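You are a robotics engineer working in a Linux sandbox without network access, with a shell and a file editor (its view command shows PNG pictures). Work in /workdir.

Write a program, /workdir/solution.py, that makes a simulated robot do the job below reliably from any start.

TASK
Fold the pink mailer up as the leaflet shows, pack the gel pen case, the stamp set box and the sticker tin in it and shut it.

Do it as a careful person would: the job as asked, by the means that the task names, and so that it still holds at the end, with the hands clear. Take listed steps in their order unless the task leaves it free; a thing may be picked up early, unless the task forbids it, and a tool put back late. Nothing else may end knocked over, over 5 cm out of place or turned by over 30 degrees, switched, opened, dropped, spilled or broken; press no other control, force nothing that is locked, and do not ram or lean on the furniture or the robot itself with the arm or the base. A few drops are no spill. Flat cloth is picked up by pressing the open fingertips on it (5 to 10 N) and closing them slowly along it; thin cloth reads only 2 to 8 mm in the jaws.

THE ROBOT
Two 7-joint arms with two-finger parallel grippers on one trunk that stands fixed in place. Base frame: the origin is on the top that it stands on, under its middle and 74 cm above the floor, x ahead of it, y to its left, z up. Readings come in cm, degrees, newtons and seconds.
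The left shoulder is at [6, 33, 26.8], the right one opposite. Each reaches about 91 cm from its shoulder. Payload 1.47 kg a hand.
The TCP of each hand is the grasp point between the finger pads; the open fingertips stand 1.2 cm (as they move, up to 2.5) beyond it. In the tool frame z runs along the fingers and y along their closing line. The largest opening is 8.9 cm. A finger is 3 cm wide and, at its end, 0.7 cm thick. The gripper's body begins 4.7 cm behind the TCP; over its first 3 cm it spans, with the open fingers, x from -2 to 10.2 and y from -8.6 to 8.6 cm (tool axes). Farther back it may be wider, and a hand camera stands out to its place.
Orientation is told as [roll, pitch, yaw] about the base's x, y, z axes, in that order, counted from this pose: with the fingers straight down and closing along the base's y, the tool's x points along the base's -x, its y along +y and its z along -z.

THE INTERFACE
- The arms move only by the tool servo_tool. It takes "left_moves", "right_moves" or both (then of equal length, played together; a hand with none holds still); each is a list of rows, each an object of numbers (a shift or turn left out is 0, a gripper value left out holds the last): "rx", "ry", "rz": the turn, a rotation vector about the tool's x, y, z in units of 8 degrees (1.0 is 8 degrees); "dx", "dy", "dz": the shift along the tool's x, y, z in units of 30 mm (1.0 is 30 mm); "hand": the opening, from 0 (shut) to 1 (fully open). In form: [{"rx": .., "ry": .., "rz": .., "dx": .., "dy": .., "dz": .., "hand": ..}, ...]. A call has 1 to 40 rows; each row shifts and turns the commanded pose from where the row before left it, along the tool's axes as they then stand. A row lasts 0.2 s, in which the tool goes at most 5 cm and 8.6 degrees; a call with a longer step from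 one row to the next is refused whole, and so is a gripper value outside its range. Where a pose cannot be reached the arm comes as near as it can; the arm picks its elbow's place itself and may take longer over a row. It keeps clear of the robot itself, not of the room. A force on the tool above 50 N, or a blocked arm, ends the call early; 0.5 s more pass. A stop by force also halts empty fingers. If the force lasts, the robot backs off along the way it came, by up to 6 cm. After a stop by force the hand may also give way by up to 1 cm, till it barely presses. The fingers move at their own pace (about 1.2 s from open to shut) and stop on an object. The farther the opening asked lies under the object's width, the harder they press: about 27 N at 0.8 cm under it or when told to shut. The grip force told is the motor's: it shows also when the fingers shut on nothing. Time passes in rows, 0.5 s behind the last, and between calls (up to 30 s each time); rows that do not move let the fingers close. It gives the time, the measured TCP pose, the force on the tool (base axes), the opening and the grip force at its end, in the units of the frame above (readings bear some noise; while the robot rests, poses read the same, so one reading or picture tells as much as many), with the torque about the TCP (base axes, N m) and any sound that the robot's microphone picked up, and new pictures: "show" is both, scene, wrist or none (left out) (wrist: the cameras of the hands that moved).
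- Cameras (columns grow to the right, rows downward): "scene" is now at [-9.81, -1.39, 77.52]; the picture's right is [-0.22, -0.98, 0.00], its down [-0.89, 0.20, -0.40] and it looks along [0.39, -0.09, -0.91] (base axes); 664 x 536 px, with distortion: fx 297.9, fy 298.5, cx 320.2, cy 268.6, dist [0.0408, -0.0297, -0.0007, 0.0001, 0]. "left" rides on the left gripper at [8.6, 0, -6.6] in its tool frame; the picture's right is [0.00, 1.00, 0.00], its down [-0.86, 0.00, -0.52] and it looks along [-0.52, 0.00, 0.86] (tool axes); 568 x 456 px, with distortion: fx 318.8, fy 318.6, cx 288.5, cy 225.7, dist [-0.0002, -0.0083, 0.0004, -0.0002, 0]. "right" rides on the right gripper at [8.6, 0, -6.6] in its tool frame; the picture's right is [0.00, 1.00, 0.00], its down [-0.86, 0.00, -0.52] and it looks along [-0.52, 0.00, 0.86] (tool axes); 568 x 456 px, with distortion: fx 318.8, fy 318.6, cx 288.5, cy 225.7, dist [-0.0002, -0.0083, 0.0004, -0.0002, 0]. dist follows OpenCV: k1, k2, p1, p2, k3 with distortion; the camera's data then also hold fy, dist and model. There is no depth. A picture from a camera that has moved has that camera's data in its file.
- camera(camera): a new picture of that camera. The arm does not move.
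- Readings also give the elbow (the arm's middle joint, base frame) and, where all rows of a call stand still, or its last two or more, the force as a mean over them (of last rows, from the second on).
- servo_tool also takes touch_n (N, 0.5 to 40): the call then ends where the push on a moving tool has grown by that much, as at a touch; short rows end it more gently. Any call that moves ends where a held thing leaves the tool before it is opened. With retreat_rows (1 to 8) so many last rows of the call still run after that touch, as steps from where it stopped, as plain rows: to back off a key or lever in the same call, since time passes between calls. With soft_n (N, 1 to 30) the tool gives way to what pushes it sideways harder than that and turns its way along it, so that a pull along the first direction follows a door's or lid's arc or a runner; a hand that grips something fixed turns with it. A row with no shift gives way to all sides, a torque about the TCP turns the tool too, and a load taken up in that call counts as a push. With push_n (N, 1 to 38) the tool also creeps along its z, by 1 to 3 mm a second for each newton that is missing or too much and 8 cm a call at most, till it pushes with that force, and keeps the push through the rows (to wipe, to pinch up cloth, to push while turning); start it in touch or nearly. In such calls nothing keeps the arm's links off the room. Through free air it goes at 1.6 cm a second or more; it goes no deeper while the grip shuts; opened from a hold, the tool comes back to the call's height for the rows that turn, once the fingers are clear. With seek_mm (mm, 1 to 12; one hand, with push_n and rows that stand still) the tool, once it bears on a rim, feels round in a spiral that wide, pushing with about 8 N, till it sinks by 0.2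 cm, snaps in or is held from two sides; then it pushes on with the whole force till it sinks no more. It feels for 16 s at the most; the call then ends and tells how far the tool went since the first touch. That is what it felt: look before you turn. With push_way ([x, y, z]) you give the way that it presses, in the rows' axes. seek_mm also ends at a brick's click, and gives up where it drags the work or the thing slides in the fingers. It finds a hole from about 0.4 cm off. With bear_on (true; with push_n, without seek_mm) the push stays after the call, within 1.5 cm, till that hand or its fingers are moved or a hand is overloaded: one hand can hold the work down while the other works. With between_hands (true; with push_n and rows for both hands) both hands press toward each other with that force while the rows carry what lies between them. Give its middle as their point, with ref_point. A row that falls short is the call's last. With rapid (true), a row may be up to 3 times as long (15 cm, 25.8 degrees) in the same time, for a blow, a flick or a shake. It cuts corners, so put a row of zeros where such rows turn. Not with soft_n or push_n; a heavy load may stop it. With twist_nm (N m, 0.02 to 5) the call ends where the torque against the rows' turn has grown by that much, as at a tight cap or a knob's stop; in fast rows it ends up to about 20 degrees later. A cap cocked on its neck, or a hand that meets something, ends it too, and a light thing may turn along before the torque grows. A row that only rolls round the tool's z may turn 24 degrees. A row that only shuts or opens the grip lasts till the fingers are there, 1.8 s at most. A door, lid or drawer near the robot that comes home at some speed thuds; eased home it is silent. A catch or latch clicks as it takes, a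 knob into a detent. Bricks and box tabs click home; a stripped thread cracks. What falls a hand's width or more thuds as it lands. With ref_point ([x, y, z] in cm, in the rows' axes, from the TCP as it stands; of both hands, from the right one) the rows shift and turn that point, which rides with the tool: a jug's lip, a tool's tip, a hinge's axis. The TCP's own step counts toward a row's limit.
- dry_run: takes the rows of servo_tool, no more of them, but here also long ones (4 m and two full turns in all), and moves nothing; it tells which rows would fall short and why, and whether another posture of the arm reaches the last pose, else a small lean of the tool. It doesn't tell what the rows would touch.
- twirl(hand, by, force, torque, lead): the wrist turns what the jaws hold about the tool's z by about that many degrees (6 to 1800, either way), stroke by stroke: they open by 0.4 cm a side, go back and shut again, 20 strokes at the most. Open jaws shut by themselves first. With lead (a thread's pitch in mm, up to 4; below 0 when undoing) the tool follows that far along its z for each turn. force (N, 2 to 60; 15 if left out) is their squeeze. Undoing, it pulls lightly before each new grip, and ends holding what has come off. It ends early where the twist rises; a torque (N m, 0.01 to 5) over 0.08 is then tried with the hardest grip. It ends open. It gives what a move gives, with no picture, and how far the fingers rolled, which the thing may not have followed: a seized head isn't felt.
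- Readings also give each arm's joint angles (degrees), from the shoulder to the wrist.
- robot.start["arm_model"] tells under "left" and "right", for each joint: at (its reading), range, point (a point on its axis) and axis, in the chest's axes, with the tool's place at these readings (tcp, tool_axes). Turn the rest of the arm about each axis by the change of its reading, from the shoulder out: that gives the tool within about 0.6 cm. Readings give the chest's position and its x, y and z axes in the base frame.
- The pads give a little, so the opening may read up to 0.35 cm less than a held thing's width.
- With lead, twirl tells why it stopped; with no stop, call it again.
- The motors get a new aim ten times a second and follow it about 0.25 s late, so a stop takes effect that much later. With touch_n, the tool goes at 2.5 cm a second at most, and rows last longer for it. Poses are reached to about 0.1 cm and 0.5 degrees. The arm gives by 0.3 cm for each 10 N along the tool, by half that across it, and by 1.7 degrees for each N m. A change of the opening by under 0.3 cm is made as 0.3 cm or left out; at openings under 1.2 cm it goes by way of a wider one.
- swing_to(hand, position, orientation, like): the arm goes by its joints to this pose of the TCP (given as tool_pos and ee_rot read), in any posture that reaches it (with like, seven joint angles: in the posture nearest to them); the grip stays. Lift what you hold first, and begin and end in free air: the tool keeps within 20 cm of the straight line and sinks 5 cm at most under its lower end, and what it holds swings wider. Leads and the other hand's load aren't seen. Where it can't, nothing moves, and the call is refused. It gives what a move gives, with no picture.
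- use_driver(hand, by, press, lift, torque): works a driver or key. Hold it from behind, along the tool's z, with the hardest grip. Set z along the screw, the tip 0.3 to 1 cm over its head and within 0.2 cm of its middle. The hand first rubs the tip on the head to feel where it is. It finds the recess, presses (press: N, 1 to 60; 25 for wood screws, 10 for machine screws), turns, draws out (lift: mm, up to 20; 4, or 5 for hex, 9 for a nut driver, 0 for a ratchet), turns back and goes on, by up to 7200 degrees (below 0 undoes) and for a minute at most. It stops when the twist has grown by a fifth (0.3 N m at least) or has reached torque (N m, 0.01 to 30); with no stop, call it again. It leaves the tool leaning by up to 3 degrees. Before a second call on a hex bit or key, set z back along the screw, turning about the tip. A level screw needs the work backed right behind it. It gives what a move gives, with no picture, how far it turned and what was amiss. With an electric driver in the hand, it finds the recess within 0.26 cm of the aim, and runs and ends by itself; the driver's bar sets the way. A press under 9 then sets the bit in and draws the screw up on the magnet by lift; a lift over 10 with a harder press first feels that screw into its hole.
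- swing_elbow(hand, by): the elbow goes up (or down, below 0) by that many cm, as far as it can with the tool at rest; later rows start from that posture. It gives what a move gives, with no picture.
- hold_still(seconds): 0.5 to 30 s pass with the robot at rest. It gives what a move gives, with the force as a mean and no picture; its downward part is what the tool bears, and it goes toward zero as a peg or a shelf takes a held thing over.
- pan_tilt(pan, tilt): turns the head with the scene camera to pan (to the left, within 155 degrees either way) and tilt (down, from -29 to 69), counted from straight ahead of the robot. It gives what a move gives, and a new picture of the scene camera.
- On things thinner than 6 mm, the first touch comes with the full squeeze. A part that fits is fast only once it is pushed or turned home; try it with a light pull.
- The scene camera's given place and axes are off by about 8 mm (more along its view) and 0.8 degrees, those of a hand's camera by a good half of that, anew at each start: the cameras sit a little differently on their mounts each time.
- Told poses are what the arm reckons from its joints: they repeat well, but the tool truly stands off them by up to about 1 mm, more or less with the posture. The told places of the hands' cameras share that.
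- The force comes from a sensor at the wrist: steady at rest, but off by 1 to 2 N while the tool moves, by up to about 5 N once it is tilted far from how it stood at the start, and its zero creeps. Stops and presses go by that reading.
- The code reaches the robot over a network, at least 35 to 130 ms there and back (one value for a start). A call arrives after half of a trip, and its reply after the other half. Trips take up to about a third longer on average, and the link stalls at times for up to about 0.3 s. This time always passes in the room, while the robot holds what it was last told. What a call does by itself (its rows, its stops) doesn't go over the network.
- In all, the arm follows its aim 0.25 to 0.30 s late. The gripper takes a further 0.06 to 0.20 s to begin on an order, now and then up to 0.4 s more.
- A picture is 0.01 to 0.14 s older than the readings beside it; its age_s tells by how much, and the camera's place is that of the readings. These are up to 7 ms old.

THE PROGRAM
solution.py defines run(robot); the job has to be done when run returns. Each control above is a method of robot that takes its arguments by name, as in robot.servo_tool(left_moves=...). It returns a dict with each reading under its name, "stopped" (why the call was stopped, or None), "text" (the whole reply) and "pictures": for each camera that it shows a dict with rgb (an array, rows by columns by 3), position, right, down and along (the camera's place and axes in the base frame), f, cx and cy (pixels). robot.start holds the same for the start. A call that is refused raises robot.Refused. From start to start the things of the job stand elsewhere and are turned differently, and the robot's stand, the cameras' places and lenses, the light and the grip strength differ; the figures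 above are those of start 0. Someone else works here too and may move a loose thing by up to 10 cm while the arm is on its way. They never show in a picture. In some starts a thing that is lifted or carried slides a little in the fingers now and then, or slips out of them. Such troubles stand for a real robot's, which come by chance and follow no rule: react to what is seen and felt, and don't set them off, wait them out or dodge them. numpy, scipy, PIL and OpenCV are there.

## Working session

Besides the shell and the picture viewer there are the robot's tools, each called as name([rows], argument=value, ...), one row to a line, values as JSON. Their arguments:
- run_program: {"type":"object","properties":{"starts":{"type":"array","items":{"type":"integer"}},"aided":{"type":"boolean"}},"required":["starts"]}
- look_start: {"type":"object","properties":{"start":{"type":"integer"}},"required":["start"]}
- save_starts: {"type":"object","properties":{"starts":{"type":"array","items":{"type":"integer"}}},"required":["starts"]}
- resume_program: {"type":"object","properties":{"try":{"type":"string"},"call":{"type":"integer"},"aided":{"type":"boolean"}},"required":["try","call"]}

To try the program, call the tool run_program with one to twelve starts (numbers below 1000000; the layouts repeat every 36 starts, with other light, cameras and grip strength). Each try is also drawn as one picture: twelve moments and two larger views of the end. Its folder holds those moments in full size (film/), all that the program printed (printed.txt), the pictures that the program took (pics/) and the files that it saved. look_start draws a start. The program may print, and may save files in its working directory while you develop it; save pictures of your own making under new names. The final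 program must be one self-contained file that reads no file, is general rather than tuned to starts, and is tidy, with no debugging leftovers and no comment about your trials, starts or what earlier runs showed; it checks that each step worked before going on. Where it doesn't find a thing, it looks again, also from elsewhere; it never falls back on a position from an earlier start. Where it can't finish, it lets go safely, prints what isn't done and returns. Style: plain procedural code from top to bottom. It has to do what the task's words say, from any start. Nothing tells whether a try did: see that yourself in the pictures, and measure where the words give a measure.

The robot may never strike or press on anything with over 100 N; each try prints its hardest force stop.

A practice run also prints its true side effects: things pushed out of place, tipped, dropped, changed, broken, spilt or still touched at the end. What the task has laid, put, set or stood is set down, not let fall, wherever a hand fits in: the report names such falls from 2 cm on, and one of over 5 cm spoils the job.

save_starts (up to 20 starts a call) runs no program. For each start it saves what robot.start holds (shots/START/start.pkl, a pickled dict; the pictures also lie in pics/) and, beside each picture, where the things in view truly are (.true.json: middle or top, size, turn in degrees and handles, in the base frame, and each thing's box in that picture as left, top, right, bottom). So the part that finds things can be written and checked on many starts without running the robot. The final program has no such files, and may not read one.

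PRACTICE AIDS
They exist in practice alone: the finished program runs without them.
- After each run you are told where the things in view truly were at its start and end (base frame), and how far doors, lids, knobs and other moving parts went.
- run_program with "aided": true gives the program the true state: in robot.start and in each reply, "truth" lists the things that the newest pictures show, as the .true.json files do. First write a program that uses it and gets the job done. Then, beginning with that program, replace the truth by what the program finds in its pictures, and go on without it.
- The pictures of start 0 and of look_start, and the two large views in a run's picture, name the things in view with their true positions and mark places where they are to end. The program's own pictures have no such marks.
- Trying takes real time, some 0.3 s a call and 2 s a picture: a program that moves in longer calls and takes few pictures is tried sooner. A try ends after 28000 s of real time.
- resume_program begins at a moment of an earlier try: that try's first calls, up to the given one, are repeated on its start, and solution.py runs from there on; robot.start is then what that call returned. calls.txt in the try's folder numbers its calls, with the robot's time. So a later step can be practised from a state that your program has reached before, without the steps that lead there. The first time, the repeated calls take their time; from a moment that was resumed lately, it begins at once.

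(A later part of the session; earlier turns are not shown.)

```bash
cd /workdir; cp -r src src_bak_1550; cp src_bak_1520/* src/; sed -n 320,510p src/g_steps.py
```

```text
def check_back(hand):
    check(hand, ('back', 'lid') if 'lid' in STATE['folds'] else ('back',))


def right_walls(hand, angle):
    """Presses two pinched ears down, so that their walls come up by an angle."""
    nudge(hand, lag(hand) * Z)
    zero = force(hand)[2]
    feel_down(hand, 4, 1.6, 0.2)
    goal = measured(hand)[2, 3] - 0.085 * angle
    for _ in range(24):
        over, push = measured(hand)[2, 3] - goal, force(hand)[2] - zero
        if over < 0.1 or push > 26:
            break
        # The ears slide at about 11 N but stick at first; what the arm has given beyond that comes as a jump.
        nudge(hand, -np.clip(over - 0.15 - max(push - 11, 0) / 14, 0.04, 0.3) * Z)
    note('  pressed', round(angle), round(force(hand)[2] - zero), round(measured(hand)[2, 3] - goal, 2), round(measured(hand)[2, 3] - 2.4, 2))
    nudge(hand, (lag(hand) - 0.05) * Z, 0.3)
    set_folds(back=88, front=88)


def take_ears(hand):
    """Pinches the two folded ears and takes the mailer over from the other hand. The front wall is first made to lean
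    like the back wall; pressing the ears down then rights both."""
    other, angle = OTHER[hand], np.clip(STATE['folds']['back'], 77.5, 79.5)
    hinge = STATE['box'] @ about([HALF_DEPTH, 0, CARD / 2], Y, 90 - angle) @ inverse(STATE['box'])
    move(other, placed(hinge, [aim(other)]), 1.0, 4.0)
    # On their way the fingertips lay the floor flat, should it have tilted in the other hand.
    follow(hand, [straddle(0, 9, z, 4.0) for z in (10, 1.6, 0.45, 0.45, 2.1)])
    follow(hand, [straddle(0, 9.1, 2.1, 1.0)], 0.5)
    grip(hand, 0)
    holding(hand)
    grip(other, 3)
    nudge(other, 8 * Z)
    right_walls(hand, 89 - angle)


def keep_upright(hand):
    """Rights the walls, which have given way a little, by the ears that this hand holds."""
    for _ in range(3):
        right_walls(hand, 4)
        check_back(OTHER[hand])
        if STATE['folds']['back'] > 85.5:
            return
    raise Trouble('the walls do not come upright')


def get_under_side(hand):
    """Has the other hand tilt the mailer and lay the side wall down on this hand's fingers; more steeply if they meet its edge."""
    other = OTHER[hand]
    G = own_grip(other)
    follow(hand, UNDER_SIDE[:1])
    zero = force(hand)
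    for tilt in (10.5, 15):
        follow(other, [(shift(z=0.2 * tilt) @ about([0, HALF_WIDTH, 0], -X, tilt) @ G, 0.0)], 1.0, 3.0)
        follow(hand, UNDER_SIDE[1:], 2.0)
        note('  under', tilt, np.linalg.norm(force(hand) - zero).round(1))
        if np.linalg.norm(force(hand) - zero) < 4.5:
            return lay_down(other, G)
        follow(hand, UNDER_SIDE[1::-1], 2.0)
    lay_down(other, G)
    raise Trouble(f'the {hand} hand does not get under its side wall')


def roll_side(hand):
    """Raises a side wall, rolls it over the ears and presses its tabs into the floor, while the other hand holds the far side."""
    other = OTHER[hand]
    get_under_side(hand)
    follow(hand, SIDE_UP[:1], 2.0)
    set_folds(**{hand + ' outer': 25})
    picture = take_picture(hand)
    share = fit_mailer([picture], STATE['box'], STATE['folds'], (hand + ' outer',))[3]
    note('  side share', round(share, 2))
    if share < 0.4 or any([sticks_out(picture, angles) for angles in ({hand + ' outer': 0}, {'front': 52})]) or opening(other) < 0.15:
        follow(hand, UNDER_SIDE[::-1], 2.0)
        set_folds(**{hand + ' outer': 0})
        raise Trouble(f'the mailer has slipped from the {other} hand')
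    follow(hand, SIDE_UP[1:], 2.0)
    clicks = STATE['clicks']
    for push, way in ((24, SIDE_OVER), (36, SIDE_AGAIN), (36, SIDE_AGAIN)):
        follow(hand, way, 1.0)
        jammed = grip(hand, 0) > 1.3
        note('side', hand, 'width', opening(hand), 'clicks', STATE['clicks'] - clicks)
        nudge(hand, -0.3 * Z)
        grip(hand, 3)
        follow(hand, [straddle(0.5, 9.25, 9, 3)])
        if jammed:
            continue
        follow(hand, [straddle(0.5, 9.2, 8.7, 0)])
        grip(hand, 0)
        follow(hand, [straddle(0.5, 9.2, 7.6, 0)])
        press_down(hand, push)
        nudge(hand, (lag(hand) + 2) * Z)
        note('  clicks', STATE['clicks'] - clicks)
        if STATE['clicks'] >= clicks + 2:
            break
        # Ears that ride high keep the wall's top from closing; the other hand presses its side down too.
        feel_down(other, 6, 0.6, 0.2)
    if STATE['clicks'] == clicks:
        raise Trouble(f'the tabs of the {hand} side have not clicked home')
    set_folds(**{f'{hand} {name}': 90 for name in ('outer', 'top', 'inner', 'front ear', 'back ear')})


def pinch_side(hand):
    """Pinches a finished side wall."""
    follow(hand, [straddle(0.5, 9.25, 9.5, 3.5)])
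    grip(hand, 3.5)
    follow(hand, [straddle(0.5, 9.25, 2.3, 3.5)])
    follow(hand, [straddle(0.5, 9.25, 2.3, 1.3)], 0.5)
    grip(hand, 0)
    holding(hand, 0.6)


def bend_lid_back(hand):
    """Leaves the lid leaning back, to make room for a hand in the tray."""
    check_back(hand)
    follow(hand, bending_way())
    wait(3)
    follow(hand, bending_way()[3:4] + pokes([(0, 5, 14.5), (2, 16, 15)]))
    set_folds(lid=-20)


def take_front(hand, y, angle=90):
    """Pinches the front wall, which stands at an angle, and brings it upright."""
    go_to(hand, [front_pinch(y, 10.5, 2.4, angle)])
    grip(hand, 2.4)
    follow(hand, [front_pinch(y, 3, 2.4, angle)])
    follow(hand, [front_pinch(y, angle=angle)])
    grip(hand, 0)
    holding(hand)
    follow(hand, [front_pinch(y, angle=a) for a in (*np.arange(angle, 90, 8), 90)], 1.0, 4.0)
    STATE['pinch'] = y
    set_folds(front=90)


def let_go(hand):
    grip(hand, max(opening(hand), 2.4))
    nudge(hand, 8 * Z)


def take_anew(lead):
    """Lets go of the mailer, looks how it lies and takes it by a finished side, or else by its front wall."""
    helper = OTHER[lead]
    for hand in HANDS:
        if 0.15 < opening(hand) or measured(hand)[2, 3] < RIM:
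            let_go(hand)
            nudge(hand, max(19 - measured(hand)[2, 3], 0) * Z)
        go_to(hand, LOOKOUT)
    if locked(helper):
        check(helper, ('lid',))
        pinch_side(helper)
    else:
        set_folds(front=52, back=min(STATE['folds'].get('back', 0), 72))
        check(lead, ('back', 'front'))
        take_front(lead, 4, STATE['folds']['front'])


def locked(hand):
    return STATE['folds'].get(hand + ' inner') == 90


def fold_walls(lead):
    """Does what is still to be done to the walls. The hands take turns: one holds the mailer while the other works on its side."""
    helper = OTHER[lead]
    if not locked(helper):
        if STATE['folds'].get('back', 0) < 57:
            slide(lead, FLAT)
            raise_back(lead)
        if slide(lead, WALLED):
            check_back(helper)
        fold_ears(helper)
        check_back(helper)
        take_front(helper, max(4, 6.5 - STATE['pinch']))
        let_go(lead)
        check_back(lead)
        fold_ears(lead)
        follow(lead, RIGHTING_BACK)
        set_folds(back=79)
        check_back(lead)
        take_ears(lead)
        bend_lid_back(helper)
        keep_upright(lead)
        roll_side(helper)
        pinch_side(helper)
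        grip(lead, 3)
        follow(lead, [straddle(0, 9.25, 10, 3)])
    check(lead, ('lid',))
    roll_side(lead)
```

```bash
cd /workdir; cat src/f_plan.py
```

```text
# ---------------------------------------------------------------- choosing where to work

COLUMNS = np.array([(6.0, 33.0, 6.3), (6.0, -33.0, 6.3), (-7.0, 0.0, 5.5)])
COARSE_HAND = np.array([(0, 0, 1.2, 1.6), (0, 3, -6.5, 3.2), (0, -3, -6.5, 3.2), (8.8, 0, -6.8, 3.0), (0, 0, -13, 5.5), (0, 0, -25, 5.2)])
STEPS = np.array([1.5, 1.5, 6.0])
# For each stage: the panels that lie flat, and how far forward the floor needs the table under it.
FLAT, WALLED, FORMED = ('floor', 'outer', 'inner', 'back', 'wing', 'tuck'), ('floor', 'outer', 'inner'), ('floor',)
BORNE = {FLAT: 0.0, WALLED: 3.5, FORMED: 4.5}


def inside_table(dark):
    """How far each spot is inside the table's edges. They are square to each other, and the dark floor shows beyond them."""
    cells = plane(MAP_CORNER, MAP_SIZE, 1.0, 0.0)[..., :2]

    def edge(angle, floor):
        out = cells @ [cos(angle), sin(angle)]
        steps = np.correlate(np.histogram(out[floor], np.arange(0.5, 120))[0], np.repeat([-1, 1], 4))
        return steps.max(), np.argmax(steps) + 4.0 - out

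    longest = max(range(360), key=lambda angle: edge(angle, dark)[0])
    inside = np.full(dark.shape, 100.0)
    for angle in longest + np.arange(0, 360, 90):
        step, gap = edge(angle, dark & (inside > 1))
        if step > 50:
            inside = np.minimum(inside, gap)
    return inside


def map_room(pictures, B):
    """Notes how far each spot of the table is from its edge and from the low and the tall things on it."""
    seen, pink, dark, table = (layer > 0.5 for layer in map_layers(pictures))
    cells = plane(MAP_CORNER, MAP_SIZE, 1.0, 0.0)
    blank = np.zeros(seen.shape, np.uint8)
    for corners in BLANK_OUTLINES:
        cv2.fillPoly(blank, [np.round(apply(B, [(*p, 0) for p in corners])[:, 1::-1] - MAP_CORNER[::-1]).astype(np.int32)], 1)
    STATE['room'] = {'table': inside_table(dark & (cells[..., 0] > -5))}
    things = (STATE['room']['table'] > 1) & seen & ~table & ~dark & ~ndimage.binary_dilation(blank, iterations=3)
    things = ndimage.binary_opening(things, np.ones((2, 2)))
    low = np.min([np.linalg.norm(cells - I[:3, 3], axis=-1) for I in STATE['items'].values()], 0) < 12
    for name, mask in (('low', things & low), ('tall', things & ~low)):
        mask[0, 0] = True
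        mask = ndimage.binary_fill_holes(ndimage.binary_closing(mask, iterations=2) | mask)
        STATE['room'][name] = ndimage.distance_transform_edt(~mask) - ndimage.distance_transform_edt(mask)


def room(name, points):
    cells = (points[..., :2] - MAP_CORNER).reshape(-1, 2).T
    return ndimage.map_coordinates(STATE['room'][name], cells, order=1, mode='nearest').reshape(points.shape[:-1])


def column_gap(points):
    return np.min([np.hypot(points[..., 0] - x, points[..., 1] - y) - radius for x, y, radius in COLUMNS], 0)


def leeway(hand, frames, way, shortest=SHORTEST):
    """For each frame, the least room (cm) that the arm has along a way: to its limits, the robot and the things around."""
    least = np.full(len(frames), np.inf)
    radii = COARSE_HAND[:, 3]
    for T, _ in way:
        poses = frames @ T
        length, balls = stretch(hand, poses), carried(poses, COARSE_HAND[:, :3])
        gaps = [column_gap(balls) - radii - 3] + [np.hypot(np.maximum(room(name, balls), 0), np.maximum(balls[..., 2] - top, 0)) - radii + 1.5
                                                   for name, top in (('low', 1.5), ('tall', 8))]
        apart = np.min(np.linalg.norm((balls - shoulder(OTHER[hand]))[..., :2], axis=-1) - 9.7 - 1.6 * radii, 1)
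        least = np.min([least, apart, LONGEST + 1 - length, length - shortest, (174 - np.abs(wrist_roll(hand, poses))) / 5, *np.min(gaps, 2)], 0)
    return least


def worry(gap, wanted=3.0):
    return np.maximum(wanted - gap, 0) ** 2 + 25 * np.maximum(-gap, 0)


def unease(hand, frames, way, shortest=SHORTEST):
    return worry(leeway(hand, frames, sided(hand, way), shortest))


def lying_points(names):
    """Points round the edges of those panels whose names hold one of these words."""
    numbers = [number for number, name in enumerate(PANELS) if any(word in name for word in names)]
    return RIM_POINTS[np.isin(RIM_PANEL, numbers), 0][::6]


def item_gap(points):
    return np.min([np.linalg.norm(np.maximum(np.abs(apply(inverse(I), points)[..., :2]) - np.array(ITEMS[name][0][:2]) / 2, 0), axis=-1)
                   for name, I in STATE['items'].items()], 0)


def crowding(frames, names):
    """How badly these panels, lying flat, would run into things, or the floor over the table's edge.
    For a toll, the side walls alone may lie over the rim of the items' board."""
    points = carried(frames, lying_points(names))
    corners = carried(frames, [(x, y, 0) for x in (-HALF_DEPTH, BORNE[names]) for y in (-HALF_WIDTH, HALF_WIDTH)])
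    low, tall = room('low', points).min(1), room('tall', points).min(1)
    cost = worry(np.minimum(low, tall) - 0.5, 2.0)
    if names == WALLED:
        cost = np.minimum(cost, 6 + worry(np.min([low + 4.5, item_gap(points).min(1), tall], 0) - 0.5, 2.0))
    return 2 * cost + worry(room('table', corners).min(1), 2.0)


def lifting_choices():
    """Props on the floor for the helping hand, each with the place, nearly in line, where the leading hand pushes on the front edge."""
    return [(prop([-2.9, y, CARD], turn(Z, back) @ leaning(lean)), 3.5 - y)
            for lean in (35, 48) for y in (4.5, 8.0, 1.0) for back in (30, 5, 55)]


def tipping_choices():
    """Props on the back wall for the helping hand, well to the side of the leading hand."""
    return [prop([-10.5, max(y, 8 - STATE['pinch']), CARD], turn(Z, back) @ leaning(lean, -Y))
            for lean, back, y in ((40, 45, 5), (48, 30, 6), (48, 12, 7.5))]


def lifting_unease(lead, frames):
    leading = {y: unease(lead, frames, [pad(13, y, 0, 3), lifting_way(y)[0], *lifting_way(y)[-3::2]], UPRIGHT_SHORTEST) for y in (2.5, -1.0, -4.5)}
    return np.array([unease(OTHER[lead], frames, [spot]) + leading[y] + 0.2 * k for k, (spot, y) in enumerate(lifting_choices())])


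def tipping_unease(lead, frames):
    way = [(tipped(angle) @ front_pinch(STATE['pinch'])[0], 0) for angle in (0, 90, 138)]
    swept = column_gap(carried(frames, lying_points(('tuck', 'wing', 'back ear', 'inner')))).min(1)
    return (np.array([unease(OTHER[lead], frames, [spot] + retreat(spot)[1:]) + k for k, spot in enumerate(tipping_choices())])
            + unease(lead, frames, way, UPRIGHT_SHORTEST) + worry(swept - 0.5, 2.0))


def walls_unease(lead, frames):
    both = ear_way(1, 90, 3)[::6] + TO_BACK_EAR[-1:] + ear_way(-1, 80, 1.5)[::6] + [UNDER_SIDE[1], SIDE_UP[-1], SIDE_OVER[-1]]
    return (unease(lead, frames, both + RIGHTING_BACK[:2] + [front_pinch(STATE['pinch'])])
            + unease(OTHER[lead], frames, both + [front_pinch(), bending_way()[-1]]))


def grasp_leeway(hand, frames):
    """For each grasp and each frame of an item, the room that the arm has, less a toll for the less plain grasps."""
    return np.array([leeway(hand, frames, [(shift(z=z) @ G @ shift(z=-2), 0) for z in (3, 12)]) - 0.7 * (k // 2) for k, G in enumerate(GRASPS)])


def lid_leeway(frames, I):
    """For each grasp on an item and each frame of the mailer, the room between the hand and the tray with its open lid."""
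    balls = np.vstack([apply(I @ G @ shift(z=-2), COARSE_HAND[:, :3]) for G in GRASPS])
    x, y, _ = np.einsum('nji,nkj->ikn', frames[:, :3, :3], balls - frames[:, None, :3, 3])
    gaps = np.hypot(np.maximum(np.abs(x + 3) - 8.5, 0), np.maximum(np.abs(y) - 14.2, 0))
    return (gaps.reshape(len(GRASPS), -1, len(frames)) - COARSE_HAND[:, 3:]).min(1)


def closing_unease(lead, frames):
    wing = [wing_way(-20)[0][k] for k in (1, 2, -1)]
    total = unease(lead, frames, wing + [front_pinch(2), *behind_lid(-20), TUCK_BEND[2], LID_HOME[-1]])
    total += unease(OTHER[lead], frames, wing + [on_rim(9.1, RIM)])
    putting = {hand: grasp_leeway(hand, frames @ flat_pose(0, 0, 90)).reshape(-1, 2, len(frames)).max(1) for hand in HANDS}
    for I in STATE['items'].values():
        by_lid = lid_leeway(frames, I) - 0.5
        taking = {hand: np.minimum(grasp_leeway(hand, I[None]), by_lid).reshape(-1, 2, len(frames)).max(1) for hand in HANDS}
        total += worry(np.max([np.minimum(taking[hand], putting[hand]) for hand in HANDS], (0, 1))) / 2
    return total


def grid_round(B, turns=17):
    """Poses of the mailer round its present one."""
    offsets = np.stack(np.meshgrid(*[np.arange(-n, n + 1) for n in (16, 32, turns)], indexing='ij'), -1)
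    spots = offsets * STEPS + [B[0, 3], B[1, 3], yaw_of(B)]
    frames = np.tile(np.eye(4), (spots.size // 3, 1, 1))
    frames[:, :2, 3] = spots.reshape(-1, 3)[:, :2]
    frames[:, :3, :3] = Rotation.from_euler('z', spots.reshape(-1, 3)[:, 2:], degrees=True).as_matrix()
    return spots, frames


def cheapest_path(spots, toll, cost):
    """The poses from the grid's middle to where the cost, with the tolls on the way there, is least."""
    toll, cost = toll.reshape(spots.shape[:3]), cost.reshape(spots.shape[:3])
    start = tuple(np.array(toll.shape) // 2)
    strides = 0.1 * np.linalg.norm(np.indices((3, 3, 3)) - 1, axis=0)
    total = np.full(toll.shape, 1e9)
    total[start] = 0.0
    for _ in range(60):
        total = np.minimum(total, ndimage.grey_erosion(total, structure=-strides, mode='nearest') + toll)
    cell = np.unravel_index(np.argmin(total + cost + 2 * (total > 0)), total.shape)
    STATE['planned'] = round(total[cell], 1), round(cost[cell], 1)  # dev
    path = [spots[cell]]
    padded = np.pad(total, 1, constant_values=1e9)
    while cell != start:
        near = padded[tuple(slice(c, c + 3) for c in cell)] + strides
        near[1, 1, 1] = 1e9
        cell = tuple(np.array(cell) + np.unravel_index(np.argmin(near), near.shape) - 1)
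        path.append(spots[cell])
    path = np.array(path[::-1])
    path[1:-1] = (path[:-2] + path[1:-1] + path[2:]) / 3
    return [flat_pose(*spot) for spot in path[1:]]


def stage_unease(lead, frames, lying):
    """The unease of the next stage, with an eye on the later ones."""
    cost = closing_unease(lead, frames)
    if lying != FORMED:
        cost = 0.2 * np.minimum(cost, 30) + walls_unease(lead, frames)
    if lying == FLAT:
        cost = 0.2 * np.minimum(cost, 30) + tipping_unease(lead, frames).min(0)
    return cost


def plan_slide(lead, lying):
    """Where to slide the mailer by its front wall for the next stage."""
    spots, frames = grid_round(STATE['box'])
    crowded = crowding(frames, lying)
    toll = 0.05 * (crowded + unease(lead, frames, [front_pinch(STATE['pinch'], angle=LIFTED if lying == FLAT else 90)], UPRIGHT_SHORTEST))
    cost = np.full(len(frames), 1e4)
    cost[toll < 4] = stage_unease(lead, frames[toll < 4], lying)
    x, y, yaw = spots.reshape(-1, 3).T
    askew = (yaw / 25) ** 2 + (np.maximum(33 - x, 0) / 5) ** 2 + (np.maximum(np.abs(y) - 30, 0) / 12) ** 2
    return cheapest_path(spots, toll, cost + crowded + askew)


def starting_unease(lead, frames):
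    return lifting_unease(lead, frames).min(0) + unease(OTHER[lead], frames, LOOKOUT) / 8 + 6 * (SIDE[lead] * frames[:, 1, 3] < 0)


def dragging_leeway(hand, spot):
    """The room that an arm has with its fingertips on a spot of the floor; more than is needed hardly counts."""
    gap = leeway(hand, STATE['box'][None], sided(hand, [spot]))[0]
    return min(gap, 4) + 0.01 * gap - 0.3 * (spot is not ON_FLOOR[0])


def plan_drag(hand, spot):
    """Where to drag the flat blank so that both hands get at it. Dragging does not turn it."""
    spots, frames = grid_round(STATE['box'], 0)
    crowded = crowding(frames, FLAT)
    cost = np.min([starting_unease(lead, frames) for lead in HANDS], 0)
    return cheapest_path(spots, 0.1 * (crowded + unease(hand, frames, [spot])), cost + crowded)
```

```bash
cd /workdir; cat src/e_ways.py; ls runs | tail -12; tail -60 runs/121_start802457/log.txt
```

```text
# ---------------------------------------------------------------- the hands' ways round the mailer
# A way is a list of waypoints in the mailer's frame, for the left hand. The right hand takes its mirror image.

MIRROR = np.diag([1.0, -1.0, 1.0, 1.0])
RIM, LIFTED = 7.0, 75
HINGE = np.array([-HALF_DEPTH, 0, 6.89])


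def sided(hand, way):
    return way if hand == 'left' else [(MIRROR @ T @ MIRROR, width) for T, width in way]


def leaning(lean, camera=X, ahead=0.0):
    """Tool axes with the wrist leaning out to the side, and perhaps a little to the front."""
    return turn(Y, ahead) @ tool_axes(Z * cos(lean) + Y * sin(lean), camera)


def pokes(points, lean=52, ahead=0.0):
    """Shut fingers that come in from the side."""
    return [fingers_at(point, leaning(lean, X, ahead)) for point in points]


def prop(point, axes):
    """Shut fingers with their lowest corner on a point."""
    return fingers_at(point, axes, 0.0, -np.sign(np.round(axes[2, :2], 3)) * [1.4, 0.6])


def pad(x, y, z, tilt, width=FULL, lean=0.0):
    """The front finger's tip on a point, the hand closing across the front wall."""
    axes = leaning(lean, Y, tilt)
    return fingers_at([x, y, z], axes, width, (0, width / 2 * np.sign(axes[0, 1])))


def front_pinch(y=4.0, z=3.0, width=0.0, angle=90):
    """Fingers on either side of the front wall, which stands at an angle."""
    T, _ = fingers_at([HALF_DEPTH, y, z], leaning(15, Y), max(width, CARD))
    return about([HALF_DEPTH, 0, CARD / 2], Y, 90 - angle) @ T, width


def straddle(x, y, z, width):
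    """Fingers on either side of a side wall."""
    return fingers_at([x, y, z], leaning(0, X, 4), width)


def roller(y, z, lean, width):
    """The inner finger's tip on a point, the hand closing across a side wall."""
    axes = leaning(lean, X, 4)
    return fingers_at([0.5, y, z], axes, width, (0, -np.sign(axes[1, 1]) * width / 2))


def on_rim(y, z):
    return fingers_at([0, y, z], leaning(20, Y), FULL, (-1.5, 0))


def edges(points, y=2.0, edge=-1, ahead=6):
    """The rear (-1) or front (1) lower corner of shut fingers on points (x, z)."""
    axes = leaning(50, X, ahead)
    return [fingers_at([x, y, z], axes, 0.0, (1.5 * edge, -0.65 * np.sign(axes[2, 1]))) for x, z in points]


LOOKOUT = pokes([(6, 17, 22)], 25)
WING_VIEW, LID_VIEW = pokes([(-6, 21, 19)], 42), pokes([(0, 22, 15)], 50)
LOOKOUTS = LOOKOUT + pokes([(12, 18, 28)], 15) + pokes([(8, 6, 36)], 0)
OVERLOOKS = [fingers_at(point, leaning(15, -Y)) for point in ([-4, 11, 24], [16, 8, 20])]
ON_FLOOR = [fingers_at([0, 0, CARD], leaning(0), 7.0), fingers_at([0, 6, CARD], leaning(20, Y), 7.0, (1.5, 0))]


def lifting_way(y):
    """The front finger goes under the half raised front wall, carries its edge up and ends astride the wall."""
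    y = min(y + 5, 4)
    way = [pad(13.5, y, 2, 15), pad(13, y, 0.25, 15)]
    for angle in (8, 16, 24, 32, 42, 52, 62, 73):
        x, z = HALF_DEPTH + 0.15 * sin(angle) + WALL * cos(angle), 0.15 - 0.15 * cos(angle) + WALL * sin(angle)
        bite, lag = np.interp(angle, [32, 50], [0.5, 0.1]), np.interp(angle, [8, 42, 73], [0.7, 0.9, 3.4])
        way.append(pad(x - bite - lag * sin(15) / cos(15), y, max(0.25, z - lag), 15, lean=np.interp(angle, [42, 73], [0, 15])))
    return way + [pad(6.75, y, 2.85, 15, 1.5, 15), front_pinch(y, angle=LIFTED)]


def tipped(angle):
    """How the front wall moves when the floor is tipped over the back crease and the wall is kept nearly upright."""
    return (shift(z=-np.interp(angle, [60, 90], [0, 0.15])) @ about([-HALF_DEPTH, 0, CARD / 2], -Y, angle)
            @ about([HALF_DEPTH, 0, CARD / 2], -Y, min(5, angle / 9) - angle))


def retreat(spot):
    """From a prop on the back wall, out past the tipped floor."""
    return [(shift(*offset) @ spot[0], 0.0) for offset in ((-0.5, 0.5, 1.7), (-2.2, 7.7, 10.8), (-4, 15, 20))]


def ear_way(end, wall, up):
    """Round an ear of the front (1) or back (-1) wall, which stands at an angle, folding it in."""
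    sweep = [(-2.6 if end > 0 else -3.3, 13.3), (1.0, 13.1), (3.5, 11.6), (5.2, 9.6), (5.0, 7.5), (4.0, 5.9), (2.9, 5.2)]
    return pokes([(end * (HALF_DEPTH + up * cos(wall) - inside * sin(wall)), y,
                   CARD / 2 + up * sin(wall) + max(0, inside - 1.5) * cos(wall)) for inside, y in sweep])


TO_FRONT_EAR = pokes([(8.4, 16, 11)])
TO_BACK_EAR = pokes([(1, 6, 3), (0, 9, 3.5), (0, 12, 5), (-1, 17.5, 4), (-9.5, 17.5, 3)])
FROM_BACK_EAR = pokes([(-2, 5.4, 3), (-1.2, 5.4, 9), (0, 17.5, 11)])
RIGHTING_BACK = pokes([(-15, 17.5, 12), (-15, 12.8, 12), (-6, 12.8, 13.5), (-11, 12.8, 13.5), (-11, 17.5, 13.5), (0, 17.5, 13)])
UNDER_SIDE = [roller(26, 11, 42, 0), roller(25, 2.8, 42, 0), roller(21.6, 2.8, 42, 0)]
SIDE_UP = [roller(9.7 + 12.3 * cos(a), 12.3 * sin(a), 43, np.interp(a, [10, 85], [0, 5.0])) for a in (25, 40, 55, 70, 85)]
SIDE_OVER = [roller(*row) for row in (
    (9.0, 11.0, 40, 5.0), (7.4, 10.0, 30, 4.8), (6.6, 8.8, 20, 4.6), (6.5, 7.0, 10, 4.5), (6.5, 5.8, 0, 4.4), (6.5, 4.2, 0, 3.9),
    (6.5, 2.3, 0, 3.5), (6.8, 1.9, 0, 3.1), *[(9.8 - width, 0.95, 0, width) for width in np.arange(2.8, 1.2, -0.3)], (8.75, 0.95, 0, 1.0))]
SIDE_AGAIN = [roller(*row) for row in (
    (14, 14, 50, 7.0), (14, 8.6, 50, 7.0), (10, 8.6, 50, 7.0), (7.8, 9.6, 50, 7.0), (6.2, 10, 50, 7.0), (6.6, 8.5, 40, 5.2), (6.5, 7.0, 20, 4.5))] + SIDE_OVER[4:]


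def wing_way(lid):
    """Round a wing of the lid, which leans forward by an angle, folding it in; and the way out again.
    The push begins low down and far out, where it bends the wing's crease sooner than the lid's."""
    sweep = [(7, 19, 5.6), (-3.6, 19, 2.7), (-3.6, 12.5, 2.7), (0, 12.5, 2.7), (1.8, 11.7, 2.9), (3.2, 10.5, 3.8), (4.6, 8.6, 5.0),
             (4.8, 6.3, 5.6), (3.6, 4.6, 5.6), (2.0, 3.8, 5.6)]
    out = [(5.7, 4.5, 5.6), (8.2, 7, 5.6), (8.7, 17, 5.6)]
    return [pokes(apply(about(HINGE, Y, lid), HINGE + part)) for part in (sweep, out)]


def bending_way():
    """Against the lid's inside, bending it back."""
    spots = [apply(about(HINGE, Y, angle), HINGE + [1.7, 3.8, 6.5]) for angle in (0, -20, -40, -62)]
    return pokes([(1, 15, 14), (0, 3.8, 13.4)] + spots, ahead=18)


def lid_spot(lid, along):
    """A point (x, z) on the lid's outside."""
    return apply(about(HINGE, Y, lid), HINGE + [-CARD / 2, 0, along])[::2]


def behind_lid(lid):
    return [edges([lid_spot(lid - 15, 9.5)], y, 1, 0)[0] for y in (19, 6)]


TUCK_BEND = edges([(9.5, 7.3), (9.45, 4.5), (9.35, 1.7), (8.75, 2.6), (7.9, 4.0), (6.9, 5.8), (5.8, 7.4), (4.4, 7.8)])
TUCK_ROUND = edges([(6.5, 7.6), (10, 8), (10.5, 14), (6.3, 14.5)])
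TUCK_IN = edges([(6.3, 12), (5.6, 10.9), (4.5, 10.6), (3.1, 10.7), (3.3, 9.6), (3.8, 8.4), (4.3, 7.5)])
LID_HOME = edges([lid_spot(a, 10) for a in (58, 70, 78, 85, 90, 91.5)], 2, 1, 0)


def item_grasp(end, lean, back):
    """Fingers across an item, in the frame under its middle, with the camera over one end and the wrist leaning to the other."""
    axes = tool_axes(Z * cos(lean) - end * X * sin(lean), end * X)
    return pose([-end * back, 0, 0.4 + 1.5 * sin(lean)], axes)


GRASPS = [item_grasp(end, lean, back) for lean, back in ((0, 0.0), (20, 0.0), (20, 2.4)) for end in (1, -1)]


120_start842733
120_start999972
121_start186035
121_start283331
121_start290478
121_start32919
121_start361235
121_start528031
121_start551
121_start566708
121_start802457
121_start928380
[388s c215]   item fit 0.77 off 2.2 true at (-0.0 0.1 z1.4 y0 t0)
[388s c215]   item fit 0.75 off 1.3 true at (-0.1 0.0 z1.4 y0 t0)
[390s c217]   item fit 0.6 off 0.1 true at (-0.1 0.0 z1.5 y0 t0)
[390s c217]   item not seen 0.2
[390s c217]   item fit 0.74 off 0.1 true at (-0.0 0.1 z1.4 y0 t0)
[390s c217]   free spot 0.0 0.0
[398s c222]   cross high
[407s c225]   put True 3.96 [-1. -0.  2.]
[410s c227]   cross low 0 4.9
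[411s c229] look r ok 0.76 moved(0.1 0.2 -0) | true (0.2 -0.0 z0.2 y0 t0)
[411s c229]   item fit 0.77 off 0.1 true at (-0.0 -0.0 z1.1 y-1 t0)
[411s c229]   in box [ 1.2 -0.1 91. ]
[411s c229] == pack_item stamp set box
[411s c229]   with right 0 3.4
[411s c229]   cross low 1 7.3
[416s c231]   item fit 0.75 off 0.1 true at (-0.1 0.0 z1.4 y0 t0)
[416s c231]   item fit 0.74 off 0.1 true at (-0.0 -0.0 z1.5 y0 t0)
[418s c233]   item fit 0.71 off 0.0 true at (-0.1 0.0 z1.4 y0 t0)
[418s c233]   item fit 0.72 off 0.0 true at (-0.0 -0.0 z1.5 y0 t0)
[418s c233]   free spot 0.0 0.0
[425s c238]   cross low 1 5.2
[434s c241]   put True 4.84 [ 0.  0. -1.]
[437s c243]   cross low 0 4.0
[438s c245] look r ok 0.73 moved(0.0 0.0 0) | true (0.2 -0.0 z0.2 y0 t0)
[438s c245]   item fit 0.82 off 0.1 true at (-0.1 -0.0 z2.8 y1 t0)
[438s c245]   in box [ 0.6  0.2 90. ]
[438s c245] == pack_item sticker tin
[438s c245]   with right 0 3.4
[438s c245]   cross low 0 4.1
[444s c247]   item fit 0.77 off 0.1 true at (-0.1 -0.0 z1.4 y0 t0)
[445s c249]   item fit 0.74 off 0.1 true at (-0.2 -0.0 z1.4 y0 t0)
[445s c249]   free spot 0.0 0.0
[452s c254]   cross low 1 4.8
[461s c257]   put True 4.48 [ 0.  0. -0.]
[463s c259]   cross low 0 3.7
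[465s c261] look r ok 0.73 moved(-0.0 -0.0 -0) | true (0.2 0.0 z0.2 y0 t0)
[465s c261]   item fit 0.76 off 0.5 true at (-0.0 -0.1 z4.4 y2 t0)
[465s c261]   in box [ 0.1  0.  88. ]
[465s c261] == shut right
[476s c265] look r ok 0.95 moved(0.3 -0.1 -0) lid=-24 | true (-0.1 0.1 z0.2 y0 t0)
[476s c265] == take_front right
[486s c271] == fold_wing left
[487s c273] look l ok 0.99 moved(0.3 0.1 1) lid=-23 | true (-0.1 -0.0 z0.2 y-1 t0)
[500s c277]   sticks out 1325 0
[514s c287] == fold_wing right
[518s c289] look r ok 0.91 moved(0.3 -0.3 -1) lid=-25 | true (-0.1 0.1 z0.2 y0 t0) lid=-22
[531s c293]   sticks out 1634 400
[534s c296] look r ok 0.86 moved(-1.0 -1.5 -11) lid=-25 | true (-0.1 0.1 z0.2 y0 t0) lid=-22 rw=92
[544s c305] == tuck_flap right
[549s c306] stopped: stopped in row 14 (right hand): the arm was blocked (forearm on something outside); the commanded pose is now the measured one
[549s c306] TROUBLE caught
[550s c307] stopped: stopped in row 3 (right hand): the arm was blocked (forearm on something outside); the commanded pose is now the measured one
[555s c309] untwist right [ 17. -36. -50. 139.  -2.  65.   2.] [-41. -22.  -2. 113.  24.  95. -13.]
[561s c313] look r ok 0.68 moved(0.3 -0.2 -1) tuck=-38 lid=84 | true (-0.2 0.0 z0.2 y-0 t0) lid=-22 rw=91 tuck=-0
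[572s c322] == tuck_flap right
[600s c331] == press_lid right
[615s c337] look r ok 0.70 moved(0.3 -0.0 -0) | true (-0.2 -0.1 z0.2 y-0 t0) lid=-22 rw=91
[615s c337]   sticks out 3756 0
[615s c337]   sticks out 573 0
[618s c338] short: left 2.7 [50.  37.6 -3.9 69.1 23.  68.9 99.7] []
```

```bash
cd /workdir; for d in runs/11[0-9]_start* runs/121_start*; do f=$d/log.txt; [ -f $f ] || continue; awk -v d=$(basename $d) '/== fold_wing/{n++} n>=2 && /sticks out/{s=1} s==1 && /look/{print d, $0; exit}' $f; done | cut -c1-130 | awk '{print}' | tail -70; ls runs/121_start802457 runs/121_start802457/film
```

```text
110_start447 [496s c271] look r ok 0.91 moved(0.4 -0.2 0) lid=-20 | true (-0.3 0.2 z0.2 y0 t0) lid=-20
110_start457 [459s c264] look r ok 0.94 moved(0.5 -0.2 1) lid=-22 | true (-0.5 0.1 z0.2 y0 t0) lid=-22
110_start463 [479s c272] look r ok 0.91 moved(0.3 -0.1 1) lid=-22 | true (-0.0 0.1 z0.2 y-0 t0) lid=-22
110_start464 [507s c302] look r ok 0.91 moved(0.4 -0.1 1) lid=-20 | true (-0.2 0.0 z0.2 y-0 t0) lid=-20
110_start465 [494s c281] look r ok 0.97 moved(0.1 -0.1 0) lid=-22 | true (-0.3 0.2 z0.2 y1 t0) lid=-22
110_start466 [562s c313] look r ok 0.89 moved(0.1 -0.1 1) lid=-19 | true (0.0 -0.1 z0.2 y-0 t0) lid=-20
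110_start467 [480s c270] look r ok 0.94 moved(0.3 -0.1 1) lid=-19 | true (-0.2 0.0 z0.2 y-0 t0) lt=86 lid=-20
110_start468 [494s c274] look r ok 0.96 moved(0.3 -0.2 1) lid=-20 | true (-0.1 -0.0 z0.2 y-0 t0) lid=-21
110_start469 [494s c264] look r ok 0.94 moved(0.4 -0.2 1) lid=-20 | true (-0.3 0.1 z0.2 y0 t0) lt=86 lid=-20
110_start470 [518s c278] look r ok 0.87 moved(0.4 -0.2 1) lid=-19 | true (-0.2 0.1 z0.2 y0 t0) lid=-19
110_start472 [472s c270] look r ok 0.94 moved(0.1 -0.1 0) lid=-20 | true (-0.1 0.2 z0.2 y-1 t0) lt=83 li=96 lid=-20
110_start473 [511s c281] look r ok 0.94 moved(0.5 -0.1 1) lid=-21 | true (-0.3 0.1 z0.2 y0 t0) lid=-22
111_start476 [457s c263] look r ok 0.91 moved(0.4 -0.2 1) lid=-21 | true (-0.2 0.1 z0.2 y-0 t0) lid=-21
111_start477 [542s c308] look r ok 0.86 moved(0.4 -0.1 0) lid=-21 | true (-0.2 0.1 z0.2 y-0 t0) lt=84 li=95 lid=-21
111_start478 [484s c285] look r ok 0.92 moved(0.2 -0.1 0) lid=-21 | true (-0.0 0.2 z0.2 y-0 t0) lid=-22
111_start480 [491s c274] look r ok 0.93 moved(0.3 -0.1 1) lid=-22 | true (-0.2 0.2 z0.2 y0 t0) lid=-21
111_start481 [546s c314] look r ok 0.93 moved(0.1 -0.1 1) lid=-18 | true (-0.3 0.1 z0.2 y-0 t0) lt=85 li=95 lid=-19
111_start482 [495s c276] look l ok 0.88 moved(0.2 0.1 -1) lid=-19 | true (-0.1 -0.1 z0.2 y0 t0) lid=-20
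111_start485 [608s c340] look r ok 0.89 moved(0.3 -0.2 1) lid=-19 | true (-0.1 0.1 z0.2 y-1 t0) lt=82 li=97 lid=-20
111_start491 [539s c297] look r ok 0.89 moved(0.3 -0.2 0) lid=-22 | true (-0.2 0.2 z0.2 y1 t0) lid=-22
111_start498 [571s c314] look r ok 0.94 moved(0.2 -0.0 0) lid=-18 | true (-0.0 -0.0 z0.2 y0 t0) lt=86 lid=-19
113_start510 [558s c303] look l ok 0.95 moved(0.3 0.1 -1) lid=-18 | true (-0.3 -0.1 z0.2 y1 t0) lid=-20
113_start511 [597s c312] look r ok 0.98 moved(0.1 0.0 1) lid=-19 | true (-0.2 0.1 z0.2 y-1 t0) lid=-20
113_start513 [508s c272] look r ok 0.89 moved(0.4 -0.2 1) lid=-18 | true (-0.2 0.2 z0.2 y-1 t0) lid=-20
113_start520 [546s c284] look r ok 0.95 moved(0.2 -0.1 1) lid=-19 | true (-0.1 0.2 z0.2 y-0 t0) lt=85 li=94 lid=-20
113_start521 [612s c329] look r ok 0.95 moved(0.3 -0.3 0) lid=-26 | true (-0.2 0.1 z0.2 y0 t0) lid=-26
113_start523 [577s c311] look r ok 0.82 moved(0.2 -0.0 1) lid=-20 | true (-0.1 0.0 z0.2 y-0 t0) lt=84 li=96 lid=-21
113_start529 [533s c307] look r ok 0.93 moved(0.4 -0.2 0) lid=-20 | true (-0.2 0.0 z0.2 y1 t0) lt=85 li=94 lid=-20
113_start533 [527s c300] look r ok 0.90 moved(0.1 -0.0 0) lid=-21 | true (-0.1 0.0 z0.2 y-0 t0) lt=85 li=95 lid=-22 rt=82
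113_start534 [622s c338] look r ok 0.93 moved(0.1 -0.1 1) lid=-19 | true (-0.1 0.1 z0.2 y-0 t0) lt=86 lid=-20
113_start536 [506s c276] look r ok 0.90 moved(0.3 -0.1 1) lid=-18 | true (-0.1 0.1 z0.2 y-0 t0) lt=81 li=98 lid=-19
118_start121709 [488s c280] look r ok 0.97 moved(0.2 -0.2 1) lid=-19 | true (-0.1 0.0 z0.2 y-0 t0) lt=84 li=95 lid=-20
118_start546 [516s c289] look l ok 0.94 moved(0.2 0.1 -1) lid=-18 | true (-0.2 -0.0 z0.2 y0 t0) lid=-19
118_start553 [554s c293] look r ok 0.90 moved(0.2 -0.2 1) lid=-18 | true (-0.2 0.3 z0.2 y-0 t0) lid=-19
118_start557 [562s c314] look r ok 0.91 moved(0.1 -0.4 -0) lid=-20 | true (-0.1 0.1 z0.2 y-0 t0) lt=83 li=96 lid=-20
118_start561 [577s c308] look r ok 0.87 moved(0.2 -0.0 0) lid=-20 | true (-0.4 0.2 z0.2 y0 t0) lid=-20
118_start563 [546s c311] look r ok 0.93 moved(0.4 -0.1 0) lid=-21 | true (0.0 0.1 z0.2 y0 t0) lt=86 lid=-22
118_start565 [526s c313] look r ok 0.95 moved(0.1 -0.0 0) lid=-20 | true (-0.1 0.2 z0.2 y-0 t0) lid=-21
118_start568 [565s c314] look r ok 0.89 moved(0.3 -0.0 1) lid=-22 | true (-0.1 -0.0 z0.2 y-0 t0) lid=-21
119_start139751 [522s c286] look r ok 0.78 moved(0.5 -0.1 -0) lid=-21 | true (-0.1 0.1 z0.2 y-0 t0) lid=-21
119_start371332 [529s c294] look r ok 0.89 moved(0.4 -0.1 1) lid=-22 | true (-0.1 -0.1 z0.2 y-0 t0) lid=-22
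119_start499500 [505s c278] look r ok 0.93 moved(0.2 -0.2 1) lid=-20 | true (-0.5 -0.0 z0.2 y-0 t0) lt=85 li=94 lid=-20
119_start516582 [486s c269] look r ok 0.93 moved(0.1 -0.0 0) lid=-16 | true (-0.2 0.2 z0.2 y-0 t0) lid=-18
119_start559 [676s c365] look r ok 0.96 moved(0.3 -0.1 1) lid=-22 | true (-0.2 0.1 z0.2 y0 t0) lid=-20
119_start589386 [643s c347] look r ok 0.93 moved(0.2 -0.2 1) lid=-19 | true (-0.2 0.1 z0.2 y0 t0) lt=85 lid=-19
119_start633948 [499s c281] look r ok 0.96 moved(0.2 -0.1 1) lid=-19 | true (-0.0 0.0 z0.2 y-0 t0) lid=-20
119_start673325 [533s c302] look r ok 0.94 moved(0.1 -0.1 0) lid=-20 | true (-0.2 0.2 z0.2 y-0 t0) lt=83 li=96 lid=-21
119_start723193 [533s c291] look r ok 0.92 moved(0.3 -0.2 1) lid=-19 | true (-0.1 0.1 z0.2 y1 t0) lid=-20
119_start815836 [467s c265] look r ok 0.98 moved(0.3 -0.1 1) lid=-20 | true (0.1 0.1 z0.2 y-0 t0) lid=-21
119_start834646 [759s c453] look r ok 0.90 moved(0.3 -0.2 1) lid=-20 | true (-0.2 0.1 z0.2 y-0 t0) lid=-21
119_start962492 [508s c280] look r ok 0.89 moved(0.2 -0.1 0) lid=-20 | true (-0.2 0.2 z0.2 y0 t0) lid=-21
121_start186035 [551s c311] look r ok 0.89 moved(0.3 0.0 2) lid=-20 | true (-0.4 0.2 z0.2 y-0 t0) lt=85 li=94 lid=-21
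121_start290478 [706s c390] look r ok 0.93 moved(0.2 -0.1 1) lid=-17 | true (-0.1 0.1 z0.2 y0 t0) lt=84 li=96 lid=-18
121_start32919 [514s c285] look r ok 0.96 moved(0.1 -0.1 0) lid=-20 | true (-0.2 0.2 z0.2 y-0 t0) lid=-21
121_start528031 [571s c325] look r ok 0.93 moved(0.3 -0.1 1) lid=-19 | true (-0.0 0.0 z0.2 y0 t0) lid=-19
121_start566708 [508s c279] look r ok 0.87 moved(0.3 -0.1 1) lid=-19 | true (-0.1 0.1 z0.2 y-0 t0) lid=-19
121_start802457 [534s c296] look r ok 0.86 moved(-1.0 -1.5 -11) lid=-25 | true (-0.1 0.1 z0.2 y0 t0) lid=-22 rw=92
121_start928380 [502s c284] look r ok 0.87 moved(0.3 -0.2 1) lid=-18 | true (-0.2 -0.0 z0.2 y0 t0) lid=-20
runs/121_start802457:
calls.txt
film
film.png
log.txt
pics
printed.txt
shots.pkl
solution.py
tape.pkl

runs/121_start802457/film:
00_0s.png
01_25s.png
02_56s.png
03_81s.png
04_103s.png
05_141s.png
06_190s.png
07_243s.png
08_304s.png
09_383s.png
10_507s.png
11_619s.png
```

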